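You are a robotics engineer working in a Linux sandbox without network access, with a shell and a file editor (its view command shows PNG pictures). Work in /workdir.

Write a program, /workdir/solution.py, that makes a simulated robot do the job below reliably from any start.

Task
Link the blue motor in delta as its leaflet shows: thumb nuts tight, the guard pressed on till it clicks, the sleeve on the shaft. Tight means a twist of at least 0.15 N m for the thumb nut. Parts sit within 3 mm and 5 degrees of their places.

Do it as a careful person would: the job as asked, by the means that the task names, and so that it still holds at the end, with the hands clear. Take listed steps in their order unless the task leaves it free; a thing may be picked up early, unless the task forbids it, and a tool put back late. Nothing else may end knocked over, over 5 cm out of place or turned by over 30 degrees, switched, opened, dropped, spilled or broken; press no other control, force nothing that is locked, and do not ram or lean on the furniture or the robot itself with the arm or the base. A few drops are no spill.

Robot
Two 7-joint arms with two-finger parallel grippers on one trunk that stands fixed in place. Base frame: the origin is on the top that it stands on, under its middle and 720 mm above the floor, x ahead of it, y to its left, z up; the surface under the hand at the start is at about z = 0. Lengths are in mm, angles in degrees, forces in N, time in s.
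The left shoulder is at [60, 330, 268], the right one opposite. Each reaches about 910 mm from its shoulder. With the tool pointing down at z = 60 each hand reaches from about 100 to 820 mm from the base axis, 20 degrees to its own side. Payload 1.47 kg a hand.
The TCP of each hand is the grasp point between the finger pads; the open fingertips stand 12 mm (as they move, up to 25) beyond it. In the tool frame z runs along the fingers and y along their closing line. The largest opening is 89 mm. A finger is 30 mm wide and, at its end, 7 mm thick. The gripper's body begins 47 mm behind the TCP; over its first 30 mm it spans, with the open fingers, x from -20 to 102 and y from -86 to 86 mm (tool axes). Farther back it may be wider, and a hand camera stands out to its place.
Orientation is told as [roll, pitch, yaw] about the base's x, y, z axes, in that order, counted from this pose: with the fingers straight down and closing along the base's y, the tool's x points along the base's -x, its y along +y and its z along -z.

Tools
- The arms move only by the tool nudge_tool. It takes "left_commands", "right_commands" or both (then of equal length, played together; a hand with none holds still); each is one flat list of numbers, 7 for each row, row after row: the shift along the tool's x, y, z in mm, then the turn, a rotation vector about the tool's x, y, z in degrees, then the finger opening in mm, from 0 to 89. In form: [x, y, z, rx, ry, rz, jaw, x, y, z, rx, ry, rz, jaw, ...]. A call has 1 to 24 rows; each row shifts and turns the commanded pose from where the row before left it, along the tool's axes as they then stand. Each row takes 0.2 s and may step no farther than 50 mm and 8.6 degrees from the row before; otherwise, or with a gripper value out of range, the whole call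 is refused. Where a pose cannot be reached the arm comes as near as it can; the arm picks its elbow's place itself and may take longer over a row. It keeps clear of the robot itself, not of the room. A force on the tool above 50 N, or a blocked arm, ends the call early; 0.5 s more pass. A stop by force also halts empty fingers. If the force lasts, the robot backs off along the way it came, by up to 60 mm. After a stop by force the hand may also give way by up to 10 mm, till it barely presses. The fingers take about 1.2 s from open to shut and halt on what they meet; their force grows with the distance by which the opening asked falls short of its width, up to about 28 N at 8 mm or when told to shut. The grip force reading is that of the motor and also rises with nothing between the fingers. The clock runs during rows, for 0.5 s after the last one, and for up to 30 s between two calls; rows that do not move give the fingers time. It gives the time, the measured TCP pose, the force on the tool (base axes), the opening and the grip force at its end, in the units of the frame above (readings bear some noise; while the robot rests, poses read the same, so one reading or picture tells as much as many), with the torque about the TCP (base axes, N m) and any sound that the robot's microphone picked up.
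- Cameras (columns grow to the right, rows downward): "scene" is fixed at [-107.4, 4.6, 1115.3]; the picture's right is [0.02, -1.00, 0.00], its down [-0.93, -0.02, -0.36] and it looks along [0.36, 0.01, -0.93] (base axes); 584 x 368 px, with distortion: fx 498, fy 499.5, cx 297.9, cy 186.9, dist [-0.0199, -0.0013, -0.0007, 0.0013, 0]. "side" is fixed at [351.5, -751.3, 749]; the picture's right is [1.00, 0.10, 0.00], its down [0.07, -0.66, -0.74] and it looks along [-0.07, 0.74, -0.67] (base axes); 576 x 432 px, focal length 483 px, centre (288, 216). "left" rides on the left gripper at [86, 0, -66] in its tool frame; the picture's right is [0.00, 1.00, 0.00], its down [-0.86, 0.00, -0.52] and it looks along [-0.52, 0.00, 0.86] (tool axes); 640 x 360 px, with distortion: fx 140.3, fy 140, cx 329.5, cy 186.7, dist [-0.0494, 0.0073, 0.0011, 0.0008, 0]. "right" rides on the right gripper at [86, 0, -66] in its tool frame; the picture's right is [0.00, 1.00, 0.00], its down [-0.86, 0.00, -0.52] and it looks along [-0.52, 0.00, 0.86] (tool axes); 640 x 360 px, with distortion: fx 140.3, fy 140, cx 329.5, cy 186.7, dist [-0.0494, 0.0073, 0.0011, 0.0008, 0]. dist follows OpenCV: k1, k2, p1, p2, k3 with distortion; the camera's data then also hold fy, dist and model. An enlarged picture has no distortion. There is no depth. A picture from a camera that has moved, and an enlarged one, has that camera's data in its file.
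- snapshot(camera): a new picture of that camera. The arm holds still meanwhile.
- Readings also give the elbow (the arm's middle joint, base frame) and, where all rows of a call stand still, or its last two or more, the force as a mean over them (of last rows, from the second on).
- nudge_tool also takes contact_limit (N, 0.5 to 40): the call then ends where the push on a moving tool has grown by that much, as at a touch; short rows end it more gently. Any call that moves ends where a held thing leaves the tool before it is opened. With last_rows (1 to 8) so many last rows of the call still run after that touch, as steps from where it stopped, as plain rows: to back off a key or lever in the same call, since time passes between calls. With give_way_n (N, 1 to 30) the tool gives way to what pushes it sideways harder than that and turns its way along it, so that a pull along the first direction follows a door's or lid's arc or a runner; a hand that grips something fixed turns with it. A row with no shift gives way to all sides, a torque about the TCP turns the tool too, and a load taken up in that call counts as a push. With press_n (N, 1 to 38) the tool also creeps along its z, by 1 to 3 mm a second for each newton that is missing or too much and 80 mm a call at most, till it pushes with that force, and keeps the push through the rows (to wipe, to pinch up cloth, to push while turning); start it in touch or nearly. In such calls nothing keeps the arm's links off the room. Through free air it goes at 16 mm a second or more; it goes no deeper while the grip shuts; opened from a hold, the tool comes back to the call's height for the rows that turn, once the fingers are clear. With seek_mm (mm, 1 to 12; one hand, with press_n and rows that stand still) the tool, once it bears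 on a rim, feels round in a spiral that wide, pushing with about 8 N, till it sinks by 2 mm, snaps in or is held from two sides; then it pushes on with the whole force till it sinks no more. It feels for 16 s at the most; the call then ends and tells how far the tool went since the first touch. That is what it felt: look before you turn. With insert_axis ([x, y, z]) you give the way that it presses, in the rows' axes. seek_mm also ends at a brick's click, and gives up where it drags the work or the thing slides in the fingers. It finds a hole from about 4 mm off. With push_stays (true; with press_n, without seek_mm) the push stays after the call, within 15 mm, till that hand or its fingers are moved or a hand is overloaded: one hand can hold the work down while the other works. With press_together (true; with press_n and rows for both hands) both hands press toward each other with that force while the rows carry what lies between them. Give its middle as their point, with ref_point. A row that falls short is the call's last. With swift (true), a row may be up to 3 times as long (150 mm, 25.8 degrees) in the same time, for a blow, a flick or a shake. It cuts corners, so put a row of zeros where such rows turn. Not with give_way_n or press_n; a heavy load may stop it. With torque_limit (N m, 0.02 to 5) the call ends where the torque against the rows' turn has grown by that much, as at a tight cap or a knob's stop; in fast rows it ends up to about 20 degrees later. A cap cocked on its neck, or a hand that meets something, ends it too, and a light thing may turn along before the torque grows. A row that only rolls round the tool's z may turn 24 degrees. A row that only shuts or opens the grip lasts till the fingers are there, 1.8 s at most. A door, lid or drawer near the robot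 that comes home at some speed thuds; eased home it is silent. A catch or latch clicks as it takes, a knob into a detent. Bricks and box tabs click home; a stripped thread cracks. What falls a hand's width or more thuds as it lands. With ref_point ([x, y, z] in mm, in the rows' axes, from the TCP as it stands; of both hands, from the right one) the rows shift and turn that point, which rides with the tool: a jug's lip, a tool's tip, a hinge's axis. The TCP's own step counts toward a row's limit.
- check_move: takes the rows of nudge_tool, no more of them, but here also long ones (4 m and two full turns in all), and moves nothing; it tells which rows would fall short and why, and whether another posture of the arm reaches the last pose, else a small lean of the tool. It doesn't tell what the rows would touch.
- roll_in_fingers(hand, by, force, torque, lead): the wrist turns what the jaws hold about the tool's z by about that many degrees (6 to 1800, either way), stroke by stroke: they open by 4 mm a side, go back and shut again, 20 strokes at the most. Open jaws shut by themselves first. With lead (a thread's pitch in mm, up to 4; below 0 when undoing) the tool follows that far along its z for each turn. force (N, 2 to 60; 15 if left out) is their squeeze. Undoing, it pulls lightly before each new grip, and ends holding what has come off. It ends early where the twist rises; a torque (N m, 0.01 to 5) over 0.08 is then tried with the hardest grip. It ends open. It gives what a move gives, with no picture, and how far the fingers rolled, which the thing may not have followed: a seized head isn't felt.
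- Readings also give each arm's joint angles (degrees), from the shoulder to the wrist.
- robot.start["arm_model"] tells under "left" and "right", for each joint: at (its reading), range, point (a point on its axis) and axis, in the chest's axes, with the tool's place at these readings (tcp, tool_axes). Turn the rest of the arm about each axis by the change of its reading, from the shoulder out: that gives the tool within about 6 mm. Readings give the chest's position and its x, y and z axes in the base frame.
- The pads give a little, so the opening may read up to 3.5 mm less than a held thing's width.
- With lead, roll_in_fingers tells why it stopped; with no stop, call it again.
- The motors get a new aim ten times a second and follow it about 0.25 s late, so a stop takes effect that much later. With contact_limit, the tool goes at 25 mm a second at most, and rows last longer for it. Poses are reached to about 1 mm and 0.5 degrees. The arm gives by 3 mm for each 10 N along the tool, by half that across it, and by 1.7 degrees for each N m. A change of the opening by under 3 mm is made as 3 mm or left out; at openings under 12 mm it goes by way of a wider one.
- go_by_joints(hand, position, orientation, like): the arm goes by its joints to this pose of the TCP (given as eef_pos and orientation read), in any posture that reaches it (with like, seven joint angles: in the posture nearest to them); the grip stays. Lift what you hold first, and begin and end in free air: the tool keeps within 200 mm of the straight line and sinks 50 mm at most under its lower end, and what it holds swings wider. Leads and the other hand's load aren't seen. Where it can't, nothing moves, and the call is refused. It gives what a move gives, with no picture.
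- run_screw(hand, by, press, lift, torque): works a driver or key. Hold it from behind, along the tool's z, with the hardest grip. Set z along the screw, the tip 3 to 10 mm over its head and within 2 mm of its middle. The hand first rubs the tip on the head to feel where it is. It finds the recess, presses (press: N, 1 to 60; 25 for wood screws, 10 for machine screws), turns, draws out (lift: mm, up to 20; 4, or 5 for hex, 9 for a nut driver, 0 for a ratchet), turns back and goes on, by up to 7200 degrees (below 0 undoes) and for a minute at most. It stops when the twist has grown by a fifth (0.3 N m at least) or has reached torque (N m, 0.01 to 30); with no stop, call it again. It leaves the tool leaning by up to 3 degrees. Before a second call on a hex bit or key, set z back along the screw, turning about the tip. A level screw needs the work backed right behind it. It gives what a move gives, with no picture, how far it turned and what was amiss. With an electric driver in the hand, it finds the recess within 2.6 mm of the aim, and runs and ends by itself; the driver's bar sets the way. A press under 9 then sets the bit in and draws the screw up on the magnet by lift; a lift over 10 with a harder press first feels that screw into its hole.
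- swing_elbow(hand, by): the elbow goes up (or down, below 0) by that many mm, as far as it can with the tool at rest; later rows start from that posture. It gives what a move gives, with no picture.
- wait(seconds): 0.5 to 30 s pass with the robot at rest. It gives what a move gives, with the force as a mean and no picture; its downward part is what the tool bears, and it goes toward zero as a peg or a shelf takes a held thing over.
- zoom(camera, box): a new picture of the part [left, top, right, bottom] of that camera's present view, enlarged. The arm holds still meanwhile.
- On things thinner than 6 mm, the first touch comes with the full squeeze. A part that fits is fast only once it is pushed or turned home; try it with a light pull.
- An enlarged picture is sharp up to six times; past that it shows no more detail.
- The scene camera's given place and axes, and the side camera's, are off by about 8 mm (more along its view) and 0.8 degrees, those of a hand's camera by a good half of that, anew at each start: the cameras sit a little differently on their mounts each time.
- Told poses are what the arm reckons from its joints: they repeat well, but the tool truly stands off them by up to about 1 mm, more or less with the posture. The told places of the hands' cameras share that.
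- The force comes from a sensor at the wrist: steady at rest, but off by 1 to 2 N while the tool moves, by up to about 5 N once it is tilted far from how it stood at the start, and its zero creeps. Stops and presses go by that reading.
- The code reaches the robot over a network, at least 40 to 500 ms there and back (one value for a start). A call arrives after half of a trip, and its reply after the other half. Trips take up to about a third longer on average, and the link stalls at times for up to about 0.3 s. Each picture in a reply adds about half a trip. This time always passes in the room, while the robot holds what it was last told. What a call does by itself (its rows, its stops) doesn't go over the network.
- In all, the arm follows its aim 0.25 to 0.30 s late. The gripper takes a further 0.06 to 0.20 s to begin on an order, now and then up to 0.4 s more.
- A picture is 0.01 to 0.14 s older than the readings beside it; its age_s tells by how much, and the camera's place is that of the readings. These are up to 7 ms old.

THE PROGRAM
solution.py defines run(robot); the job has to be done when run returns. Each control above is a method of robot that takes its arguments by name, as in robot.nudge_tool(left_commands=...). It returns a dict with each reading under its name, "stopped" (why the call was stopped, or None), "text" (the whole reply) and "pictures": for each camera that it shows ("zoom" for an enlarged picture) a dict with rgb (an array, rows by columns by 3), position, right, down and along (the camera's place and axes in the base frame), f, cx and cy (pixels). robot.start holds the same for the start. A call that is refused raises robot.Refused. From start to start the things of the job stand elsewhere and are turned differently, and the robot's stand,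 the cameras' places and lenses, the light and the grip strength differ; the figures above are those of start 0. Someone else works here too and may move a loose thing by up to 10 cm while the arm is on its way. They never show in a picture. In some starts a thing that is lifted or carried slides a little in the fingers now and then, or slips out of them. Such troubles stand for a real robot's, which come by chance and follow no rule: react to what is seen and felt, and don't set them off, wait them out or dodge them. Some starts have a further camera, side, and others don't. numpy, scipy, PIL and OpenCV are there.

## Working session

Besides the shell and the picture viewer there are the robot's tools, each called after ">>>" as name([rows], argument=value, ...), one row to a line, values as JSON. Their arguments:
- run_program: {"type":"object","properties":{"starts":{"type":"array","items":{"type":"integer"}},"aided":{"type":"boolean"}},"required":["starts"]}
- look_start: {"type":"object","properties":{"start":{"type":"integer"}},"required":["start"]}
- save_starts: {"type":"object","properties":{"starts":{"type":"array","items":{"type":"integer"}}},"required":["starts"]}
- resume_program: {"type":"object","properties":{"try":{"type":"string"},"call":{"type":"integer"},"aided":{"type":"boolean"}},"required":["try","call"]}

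Start 0 reads:
time_s: 0.0
left_eef_pos: [332.7, 206.2, 398.2]
left_orientation: [0.0, 0.0, 0.0]
left_force: [0.0, 0.0, 0.0]
left_ft_torque: [0.0, 0.0, 0.0]
left_opening: 88.9
left_grasp_force: 0.1
left_joint angles: [67.5, -38.3, -26.4, 117.6, -16.2, 97.4, -136.0]
left_elbow: [26.3, 472.9, 527.1]
right_eef_pos: [304.6, -100.2, 394.3]
right_orientation: [0.0, 0.0, 0.0]
right_force: [0.0, 0.0, 0.0]
right_ft_torque: [0.0, 0.0, 0.0]
right_opening: 88.9
right_grasp_force: 0.0
right_joint angles: [44.4, -26.0, -0.8, 114.4, -0.4, 91.5, -136.4]
right_elbow: [3.0, -386.8, 554.0]
chest position: [-0.0, -0.1, 268.2]
chest axes: [[1.0, 0.0004, 0.0], [-0.0004, 1.0, 0.0], [0.0, 0.0, 1.0]]
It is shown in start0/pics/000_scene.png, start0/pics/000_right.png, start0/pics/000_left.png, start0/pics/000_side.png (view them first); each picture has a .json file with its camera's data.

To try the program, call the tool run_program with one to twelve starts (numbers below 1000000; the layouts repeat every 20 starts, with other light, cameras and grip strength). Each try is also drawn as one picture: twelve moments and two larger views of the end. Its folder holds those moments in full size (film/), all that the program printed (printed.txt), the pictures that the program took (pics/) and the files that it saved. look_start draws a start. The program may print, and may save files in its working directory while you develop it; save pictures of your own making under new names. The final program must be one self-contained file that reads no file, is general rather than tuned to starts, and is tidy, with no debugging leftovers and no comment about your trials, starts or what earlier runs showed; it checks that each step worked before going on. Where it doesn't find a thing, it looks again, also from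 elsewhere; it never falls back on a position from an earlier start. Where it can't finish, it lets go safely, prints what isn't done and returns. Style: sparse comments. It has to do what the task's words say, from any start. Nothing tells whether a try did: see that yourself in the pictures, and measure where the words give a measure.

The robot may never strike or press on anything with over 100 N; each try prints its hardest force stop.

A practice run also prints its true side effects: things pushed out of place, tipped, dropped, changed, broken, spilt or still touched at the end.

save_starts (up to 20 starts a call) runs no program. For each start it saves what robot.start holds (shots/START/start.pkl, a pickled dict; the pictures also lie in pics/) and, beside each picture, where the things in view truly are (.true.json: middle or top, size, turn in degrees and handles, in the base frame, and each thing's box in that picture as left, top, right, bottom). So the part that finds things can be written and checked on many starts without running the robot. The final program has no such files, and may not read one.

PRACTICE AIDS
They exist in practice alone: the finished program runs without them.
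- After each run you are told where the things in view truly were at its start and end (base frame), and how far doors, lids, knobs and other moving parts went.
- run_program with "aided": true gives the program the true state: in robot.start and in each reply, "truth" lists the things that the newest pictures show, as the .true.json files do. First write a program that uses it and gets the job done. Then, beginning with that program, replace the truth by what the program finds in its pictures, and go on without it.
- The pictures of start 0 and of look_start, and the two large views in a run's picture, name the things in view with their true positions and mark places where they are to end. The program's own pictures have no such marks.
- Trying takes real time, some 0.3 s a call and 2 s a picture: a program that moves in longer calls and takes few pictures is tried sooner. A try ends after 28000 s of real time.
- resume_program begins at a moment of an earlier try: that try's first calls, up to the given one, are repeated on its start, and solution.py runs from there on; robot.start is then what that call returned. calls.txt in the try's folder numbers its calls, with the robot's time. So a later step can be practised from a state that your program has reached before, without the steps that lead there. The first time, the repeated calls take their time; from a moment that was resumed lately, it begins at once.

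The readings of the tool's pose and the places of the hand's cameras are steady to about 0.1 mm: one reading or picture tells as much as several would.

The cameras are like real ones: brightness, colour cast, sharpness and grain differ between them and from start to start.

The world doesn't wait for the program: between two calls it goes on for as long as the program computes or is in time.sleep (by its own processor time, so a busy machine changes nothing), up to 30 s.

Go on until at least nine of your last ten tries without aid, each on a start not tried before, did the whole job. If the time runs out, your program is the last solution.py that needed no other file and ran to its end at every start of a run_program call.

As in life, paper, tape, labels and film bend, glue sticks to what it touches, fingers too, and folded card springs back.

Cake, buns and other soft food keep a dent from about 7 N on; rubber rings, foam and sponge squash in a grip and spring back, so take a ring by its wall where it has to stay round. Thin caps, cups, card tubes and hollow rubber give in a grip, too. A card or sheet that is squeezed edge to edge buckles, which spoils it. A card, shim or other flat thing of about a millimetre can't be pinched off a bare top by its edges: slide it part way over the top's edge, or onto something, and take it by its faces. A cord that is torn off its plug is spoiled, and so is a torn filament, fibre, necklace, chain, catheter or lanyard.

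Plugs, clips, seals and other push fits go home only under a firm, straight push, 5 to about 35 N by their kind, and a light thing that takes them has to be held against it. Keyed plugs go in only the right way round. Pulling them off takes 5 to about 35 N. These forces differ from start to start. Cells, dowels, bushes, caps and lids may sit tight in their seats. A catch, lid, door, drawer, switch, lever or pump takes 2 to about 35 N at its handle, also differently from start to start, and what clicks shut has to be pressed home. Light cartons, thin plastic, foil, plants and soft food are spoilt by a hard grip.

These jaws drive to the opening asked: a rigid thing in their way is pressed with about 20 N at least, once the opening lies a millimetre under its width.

```bash
cd /workdir; ls -laR . | head -50; cat start0/pics/*.json | head -150; nproc; free -g
```

```text
.:
total 16
drwxr-xr-x  4 agent agent 4096 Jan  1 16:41 .
drwxr-xr-x 22 root  root  4096 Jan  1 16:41 ..
drwxr-xr-x  2 agent agent 4096 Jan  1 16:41 pics
drwxr-xr-x  3 agent agent 4096 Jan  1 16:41 start0

./pics:
total 8
drwxr-xr-x 2 agent agent 4096 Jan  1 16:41 .
drwxr-xr-x 4 agent agent 4096 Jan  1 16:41 ..

./start0:
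total 12
drwxr-xr-x 3 agent agent 4096 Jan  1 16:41 .
drwxr-xr-x 4 agent agent 4096 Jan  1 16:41 ..
drwxr-xr-x 2 agent agent 4096 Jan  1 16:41 pics

./start0/pics:
total 1284
drwxr-xr-x 2 agent agent   4096 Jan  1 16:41 .
drwxr-xr-x 3 agent agent   4096 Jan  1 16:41 ..
-rw-r--r-- 1 agent agent    269 Jan  1  1970 000_left.json
-rw-r--r-- 1 agent agent 332663 Jan  1  1970 000_left.png
-rw-r--r-- 1 agent agent    271 Jan  1  1970 000_right.json
-rw-r--r-- 1 agent agent 267881 Jan  1  1970 000_right.png
-rw-r--r-- 1 agent agent    275 Jan  1  1970 000_scene.json
-rw-r--r-- 1 agent agent 306497 Jan  1  1970 000_scene.png
-rw-r--r-- 1 agent agent    195 Jan  1  1970 000_side.json
-rw-r--r-- 1 agent agent 375598 Jan  1  1970 000_side.png
{"position": [247.2, 206.4, 464.9], "right": [-0.0001, 1.0, 0.0003], "down": [0.8559, -0.0001, 0.517], "along": [0.517, 0.0003, -0.8559], "f": 140.3, "cx": 329.5, "cy": 186.7, "fy": 140.0, "dist": [-0.0494, 0.0073, 0.0011, 0.0008, 0], "model": "radial", "age_s": 0.118}{"position": [217.6, -101.0, 460.9], "right": [0.0004, 1.0, 0.0006], "down": [0.8559, -0.0007, 0.5171], "along": [0.5171, 0.0003, -0.8559], "f": 140.3, "cx": 329.5, "cy": 186.7, "fy": 140.0, "dist": [-0.0494, 0.0073, 0.0011, 0.0008, 0], "model": "radial", "age_s": 0.085}{"position": [-107.4, 4.6, 1115.3], "right": [0.0165, -0.9999, 0.0], "down": [-0.9346, -0.0155, -0.3553], "along": [0.3553, 0.0059, -0.9347], "f": 498.0, "cx": 297.9, "cy": 186.9, "fy": 499.5, "dist": [-0.0199, -0.0013, -0.0007, 0.0013, 0], "model": "radial", "age_s": 0.114}{"position": [351.5, -751.3, 749.0], "right": [0.9952, 0.0983, 0.0], "down": [0.0656, -0.6644, -0.7445], "along": [-0.0732, 0.7409, -0.6676], "f": 483.4, "cx": 288.0, "cy": 216.0, "age_s": 0.087}2
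               total        used        free      shared  buff/cache   available
Mem:               3           0           3           0           0           3
Swap:              0           0           0
```

View /workdir/start0/pics/000_scene.png

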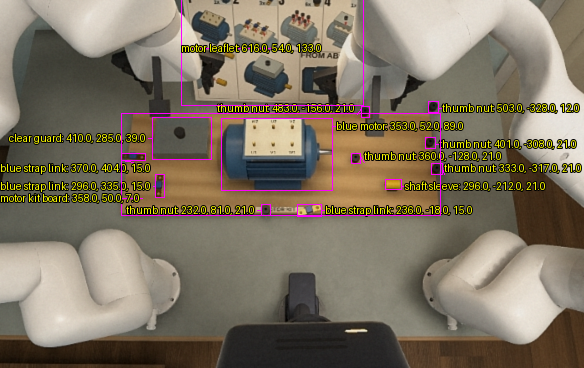

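View /workdir/start0/pics/000_side.png

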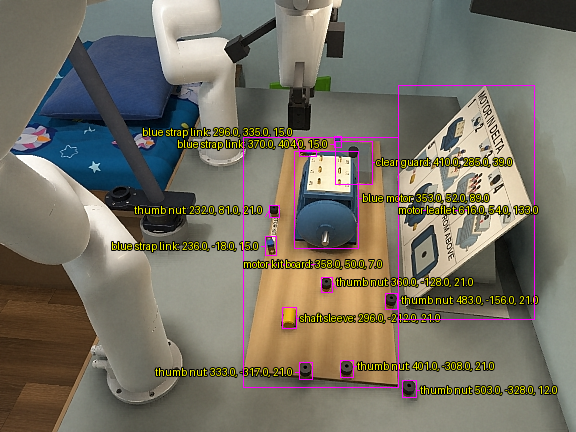

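View /workdir/start0/pics/000_left.png

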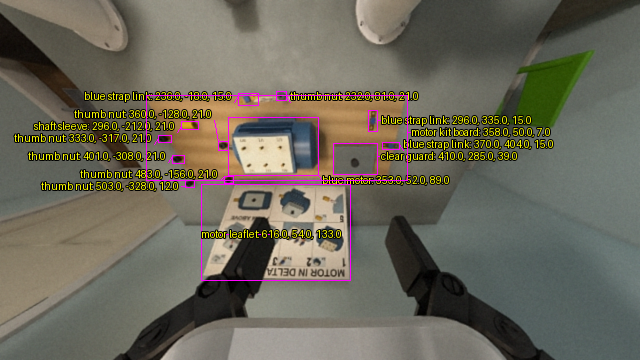

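View /workdir/start0/pics/000_right.png

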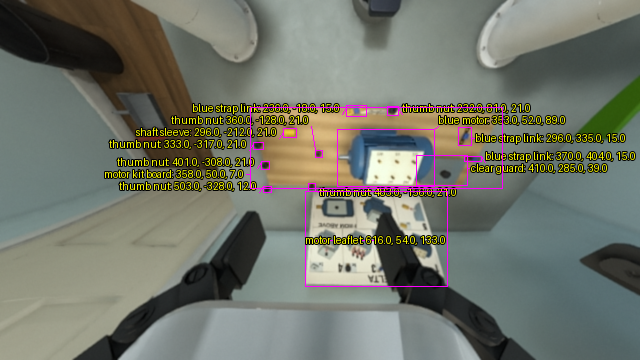

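>>> save_starts(starts=[0,1,2,3,4,5,6,7,8,9,10,11,12,13,14,15,16,17,18,19])

```text
shots/0: start.pkl, pics/000_scene.true.json, pics/000_right.true.json, pics/000_left.true.json, pics/000_side.true.json
shots/1: start.pkl, pics/000_scene.true.json, pics/000_right.true.json, pics/000_left.true.json, pics/000_side.true.json
shots/2: start.pkl, pics/000_scene.true.json, pics/000_right.true.json, pics/000_left.true.json, pics/000_side.true.json
shots/3: start.pkl, pics/000_scene.true.json, pics/000_right.true.json, pics/000_left.true.json, pics/000_side.true.json
shots/4: start.pkl, pics/000_scene.true.json, pics/000_right.true.json, pics/000_left.true.json, pics/000_side.true.json
shots/5: start.pkl, pics/000_scene.true.json, pics/000_right.true.json, pics/000_left.true.json, pics/000_side.true.json
shots/6: start.pkl, pics/000_scene.true.json, pics/000_right.true.json, pics/000_left.true.json, pics/000_side.true.json
shots/7: start.pkl, pics/000_scene.true.json, pics/000_right.true.json, pics/000_left.true.json, pics/000_side.true.json
shots/8: start.pkl, pics/000_scene.true.json, pics/000_right.true.json, pics/000_left.true.json, pics/000_side.true.json
shots/9: start.pkl, pics/000_scene.true.json, pics/000_right.true.json, pics/000_left.true.json, pics/000_side.true.json
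shots/10: start.pkl, pics/000_scene.true.json, pics/000_right.true.json, pics/000_left.true.json, pics/000_side.true.json
shots/11: start.pkl, pics/000_scene.true.json, pics/000_right.true.json, pics/000_left.true.json, pics/000_side.true.json
shots/12: start.pkl, pics/000_scene.true.json, pics/000_right.true.json, pics/000_left.true.json, pics/000_side.true.json
shots/13: start.pkl, pics/000_scene.true.json, pics/000_right.true.json, pics/000_left.true.json, pics/000_side.true.json
shots/14: start.pkl, pics/000_scene.true.json, pics/000_right.true.json, pics/000_left.true.json, pics/000_side.true.json
shots/15: start.pkl, pics/000_scene.true.json, pics/000_right.true.json, pics/000_left.true.json, pics/000_side.true.json
shots/16: start.pkl, pics/000_scene.true.json, pics/000_right.true.json, pics/000_left.true.json, pics/000_side.true.json
shots/17: start.pkl, pics/000_scene.true.json, pics/000_right.true.json, pics/000_left.true.json, pics/000_side.true.json
shots/18: start.pkl, pics/000_scene.true.json, pics/000_right.true.json, pics/000_left.true.json, pics/000_side.true.json
shots/19: start.pkl, pics/000_scene.true.json, pics/000_right.true.json, pics/000_left.true.json, pics/000_side.true.json
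```

```bash
cd /workdir; ls shots/0 shots/0/pics; cat shots/0/pics/000_scene.true.json; echo; python3 -c "
import pickle,pprint
d=pickle.load(open('shots/0/start.pkl','rb'))
for k,v in d.items():
    if k=='pictures':
        for c,p in v.items(): print(c,{a:(b.shape if a=='rgb' else b) for a,b in p.items()})
    else: print(k); pprint.pprint(v,width=200)
"; python3 --version; pip list 2>/dev/null
```

```text
shots/0:
pics
start.pkl

shots/0/pics:
000_left.json
000_left.png
000_left.true.json
000_right.json
000_right.png
000_right.true.json
000_scene.json
000_scene.png
000_scene.true.json
000_side.json
000_side.png
000_side.true.json
{"time_s": 0.0, "things": [{"name": "blue strap link", "centre": [236.0, -18.0, 15.0], "size": [15.0, 56.0, 11.0], "yaw": -163.0, "tilt": 0, "foot_top_z": [9.0, 20.0], "box": [297, 204, 321, 216]}, {"name": "blue strap link", "centre": [370.0, 404.0, 15.0], "size": [15.0, 56.0, 11.0], "yaw": 176.0, "tilt": 0, "foot_top_z": [9.0, 20.0], "box": [121, 153, 145, 160]}, {"name": "blue strap link", "centre": [296.0, 335.0, 15.0], "size": [15.0, 56.0, 11.0], "yaw": -90.0, "tilt": 0, "foot_top_z": [9.0, 20.0], "box": [155, 174, 164, 197]}, {"name": "shaft sleeve", "centre": [296.0, -212.0, 21.0], "size": [22.0, 22.0, 33.0], "yaw": 89.0, "tilt": 90, "foot_top_z": [10.0, 32.0], "box": [385, 179, 401, 189]}, {"name": "thumb nut", "centre": [232.0, 81.0, 21.0], "size": [21.0, 21.0, 23.0], "yaw": -162.0, "tilt": 0, "foot_top_z": [9.0, 32.0], "box": [261, 204, 270, 215]}, {"name": "thumb nut", "centre": [401.0, -308.0, 21.0], "size": [21.0, 21.0, 23.0], "yaw": -60.0, "tilt": 0, "foot_top_z": [9.0, 32.0], "box": [425, 137, 435, 148]}, {"name": "thumb nut", "centre": [503.0, -328.0, 12.0], "size": [21.0, 21.0, 23.0], "yaw": -35.0, "tilt": 0, "foot_top_z":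 [0.0, 23.0], "box": [428, 101, 438, 112]}, {"name": "thumb nut", "centre": [483.0, -156.0, 21.0], "size": [21.0, 21.0, 23.0], "yaw": 115.0, "tilt": 0, "foot_top_z": [9.0, 32.0], "box": [361, 106, 369, 117]}, {"name": "thumb nut", "centre": [360.0, -128.0, 21.0], "size": [21.0, 21.0, 23.0], "yaw": -82.0, "tilt": 0, "foot_top_z": [9.0, 32.0], "box": [351, 153, 360, 163]}, {"name": "thumb nut", "centre": [333.0, -317.0, 21.0], "size": [21.0, 21.0, 23.0], "yaw": -107.0, "tilt": 0, "foot_top_z": [9.0, 32.0], "box": [431, 163, 442, 174]}, {"name": "clear guard", "centre": [410.0, 285.0, 39.0], "size": [127.0, 93.0, 59.0], "yaw": -90.0, "tilt": 0, "foot_top_z": [9.0, 68.0], "box": [152, 117, 211, 159]}, {"name": "blue motor", "centre": [353.0, 52.0, 89.0], "size": [244.0, 136.0, 159.0], "yaw": -90.0, "tilt": 0, "foot_top_z": [9.0, 168.0], "box": [221, 118, 332, 190]}, {"name": "motor kit board", "centre": [358.0, 50.0, 7.0], "size": [740.0, 260.0, 14.0], "yaw": -90.0, "tilt": 0, "foot_top_z": [0.0, 14.0], "box": [121, 113, 440, 215]}, {"name": "motor leaflet", "centre": [616.0, 54.0, 133.0], "size": [420.0, 193.0, 265.0], "yaw": -92.0, "tilt": 0, "foot_top_z": [0.0, 265.0], "box": [181, -7, 363, 105]}]}
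stopped
None
text
('time_s: 0.0\n'
 'left_eef_pos: [332.7, 206.2, 398.2]\n'
 'left_orientation: [0.0, 0.0, 0.0]\n'
 'left_force: [0.0, 0.0, 0.0]\n'
 'left_ft_torque: [0.0, 0.0, 0.0]\n'
 'left_opening: 88.9\n'
 'left_grasp_force: 0.1\n'
 'left_joint angles: [67.5, -38.3, -26.4, 117.6, -16.2, 97.4, -136.0]\n'
 'left_elbow: [26.3, 472.9, 527.1]\n'
 'right_eef_pos: [304.6, -100.2, 394.3]\n'
 'right_orientation: [0.0, 0.0, 0.0]\n'
 'right_force: [0.0, 0.0, 0.0]\n'
 'right_ft_torque: [0.0, 0.0, 0.0]\n'
 'right_opening: 88.9\n'
 'right_grasp_force: 0.0\n'
 'right_joint angles: [44.4, -26.0, -0.8, 114.4, -0.4, 91.5, -136.4]\n'
 'right_elbow: [3.0, -386.8, 554.0]\n'
 'chest position: [-0.0, -0.1, 268.2]\n'
 'chest axes: [[1.0, 0.0004, 0.0], [-0.0004, 1.0, 0.0], [0.0, 0.0, 1.0]]')
time_s
0.0
left_eef_pos
[332.7, 206.2, 398.2]
left_orientation
[0.0, 0.0, 0.0]
left_force
[0.0, 0.0, 0.0]
left_ft_torque
[0.0, 0.0, 0.0]
left_opening
88.9
left_grasp_force
0.1
left_joint angles
[67.5, -38.3, -26.4, 117.6, -16.2, 97.4, -136.0]
left_elbow
[26.3, 472.9, 527.1]
right_eef_pos
[304.6, -100.2, 394.3]
right_orientation
[0.0, 0.0, 0.0]
right_force
[0.0, 0.0, 0.0]
right_ft_torque
[0.0, 0.0, 0.0]
right_opening
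88.9
right_grasp_force
0.0
right_joint angles
[44.4, -26.0, -0.8, 114.4, -0.4, 91.5, -136.4]
right_elbow
[3.0, -386.8, 554.0]
chest position
[-0.0, -0.1, 268.2]
chest axes
[[1.0, 0.0004, 0.0], [-0.0004, 1.0, 0.0], [0.0, 0.0, 1.0]]
scene {'position': array([-107.4,    4.6, 1115.3]), 'right': array([ 0.0165, -0.9999,  0.    ]), 'down': array([-0.9346, -0.0155, -0.3553]), 'along': array([ 0.3553,  0.0059, -0.9347]), 'f': 498.0, 'cx': 297.9, 'cy': 186.9, 'fy': 499.5, 'dist': array([-0.0199, -0.0013, -0.0007,  0.0013,  0.    ]), 'model': 'radial', 'age_s': 0.114, 'rgb': (368, 584, 3)}
right {'position': array([ 217.6, -101. ,  460.9]), 'right': array([4.e-04, 1.e+00, 6.e-04]), 'down': array([ 8.559e-01, -7.000e-04,  5.171e-01]), 'along': array([ 5.171e-01,  3.000e-04, -8.559e-01]), 'f': 140.3, 'cx': 329.5, 'cy': 186.7, 'fy': 140.0, 'dist': array([-0.0494,  0.0073,  0.0011,  0.0008,  0.    ]), 'model': 'radial', 'age_s': 0.085, 'rgb': (360, 640, 3)}
left {'position': array([247.2, 206.4, 464.9]), 'right': array([-1.e-04,  1.e+00,  3.e-04]), 'down': array([ 8.559e-01, -1.000e-04,  5.170e-01]), 'along': array([ 5.170e-01,  3.000e-04, -8.559e-01]), 'f': 140.3, 'cx': 329.5, 'cy': 186.7, 'fy': 140.0, 'dist': array([-0.0494,  0.0073,  0.0011,  0.0008,  0.    ]), 'model': 'radial', 'age_s': 0.118, 'rgb': (360, 640, 3)}
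side {'position': array([ 351.5, -751.3,  749. ]), 'right': array([0.9952, 0.0983, 0.    ]), 'down': array([ 0.0656, -0.6644, -0.7445]), 'along': array([-0.0732,  0.7409, -0.6676]), 'f': 483.4, 'cx': 288.0, 'cy': 216.0, 'age_s': 0.087, 'rgb': (432, 576, 3)}
arm_model
{'left': {'at': [67.45, -38.31, -26.41, 117.58, -16.15, 97.41, -135.96],
          'axis': [[0.0, 0.0, -1.0], [0.9236, 0.3834, 0.0], [0.2377, -0.5726, -0.7847], [0.6933, 0.6658, -0.2758], [-0.7131, 0.6892, -0.1288], [0.695, 0.7191, 0.0001], [0.0, -0.0002, 1.0]],
          'point': [[60.0, 330.0, 0.0], [60.0, 330.0, 0.0], [-9.6, 497.8, 229.9], [26.1, 472.6, 259.1], [278.4, 258.8, 377.0], [278.4, 258.8, 377.0], [333.0, 206.0, 280.0]],
          'range': [[-175.0, 175.0], [-116.0, 118.0], [-175.0, 175.0], [-3.0, 181.0], [-175.0, 175.0], [-95.0, 178.0], [-175.0, 175.0]],
          'slides': [False, False, False, False, False, False, False],
          'tcp': [333.0, 206.0, 130.2],
          'tool_axes': [[-1.0, -0.0003, 0.0], [-0.0003, 1.0, 0.0002], [0.0, 0.0002, -1.0]]},
 'right': {'at': [44.39, -25.97, -0.84, 114.42, -0.37, 91.52, -136.39],
           'axis': [[0.0, 0.0, 1.0], [-0.6995, 0.7146, 0.0], [-0.3129, -0.3063, 0.899], [-0.69, 0.7238, 0.0064], [0.7236, 0.6897, 0.0269], [-0.6899, 0.7239, 0.0], [0.0003, 0.0003, -1.0]],
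           'point': [[60.0, -330.0, 0.0], [60.0, -330.0, 0.0], [-31.7, -419.7, 263.5], [2.6, -387.3, 286.4], [249.3, -152.9, 373.1], [249.3, -152.9, 373.1], [304.3, -100.4, 276.2]],
           'range': [[-175.0, 175.0], [-116.0, 118.0], [-175.0, 175.0], [-3.0, 181.0], [-175.0, 175.0], [-95.0, 178.0], [-175.0, 175.0]],
           'slides': [False, False, False, False, False, False, False],
           'tcp': [304.3, -100.4, 126.4],
           'tool_axes': [[-1.0, -0.0003, -0.0003], [-0.0003, 1.0, 0.0003], [0.0003, 0.0003, -1.0]]}}
Python 3.13.15
```

```bash
cd /workdir; python3 -c "
from PIL import Image
for k in range(0,20,10):
    W=Image.new('RGB',(584*3,368*4))
    for i in range(10):
        W.paste(Image.open(f'shots/{i+k}/pics/000_scene.png'),((i%3)*584,(i//3)*368))
    W.save(f'/tmp/m{k}.png')
"
```

```text
(no output)
```

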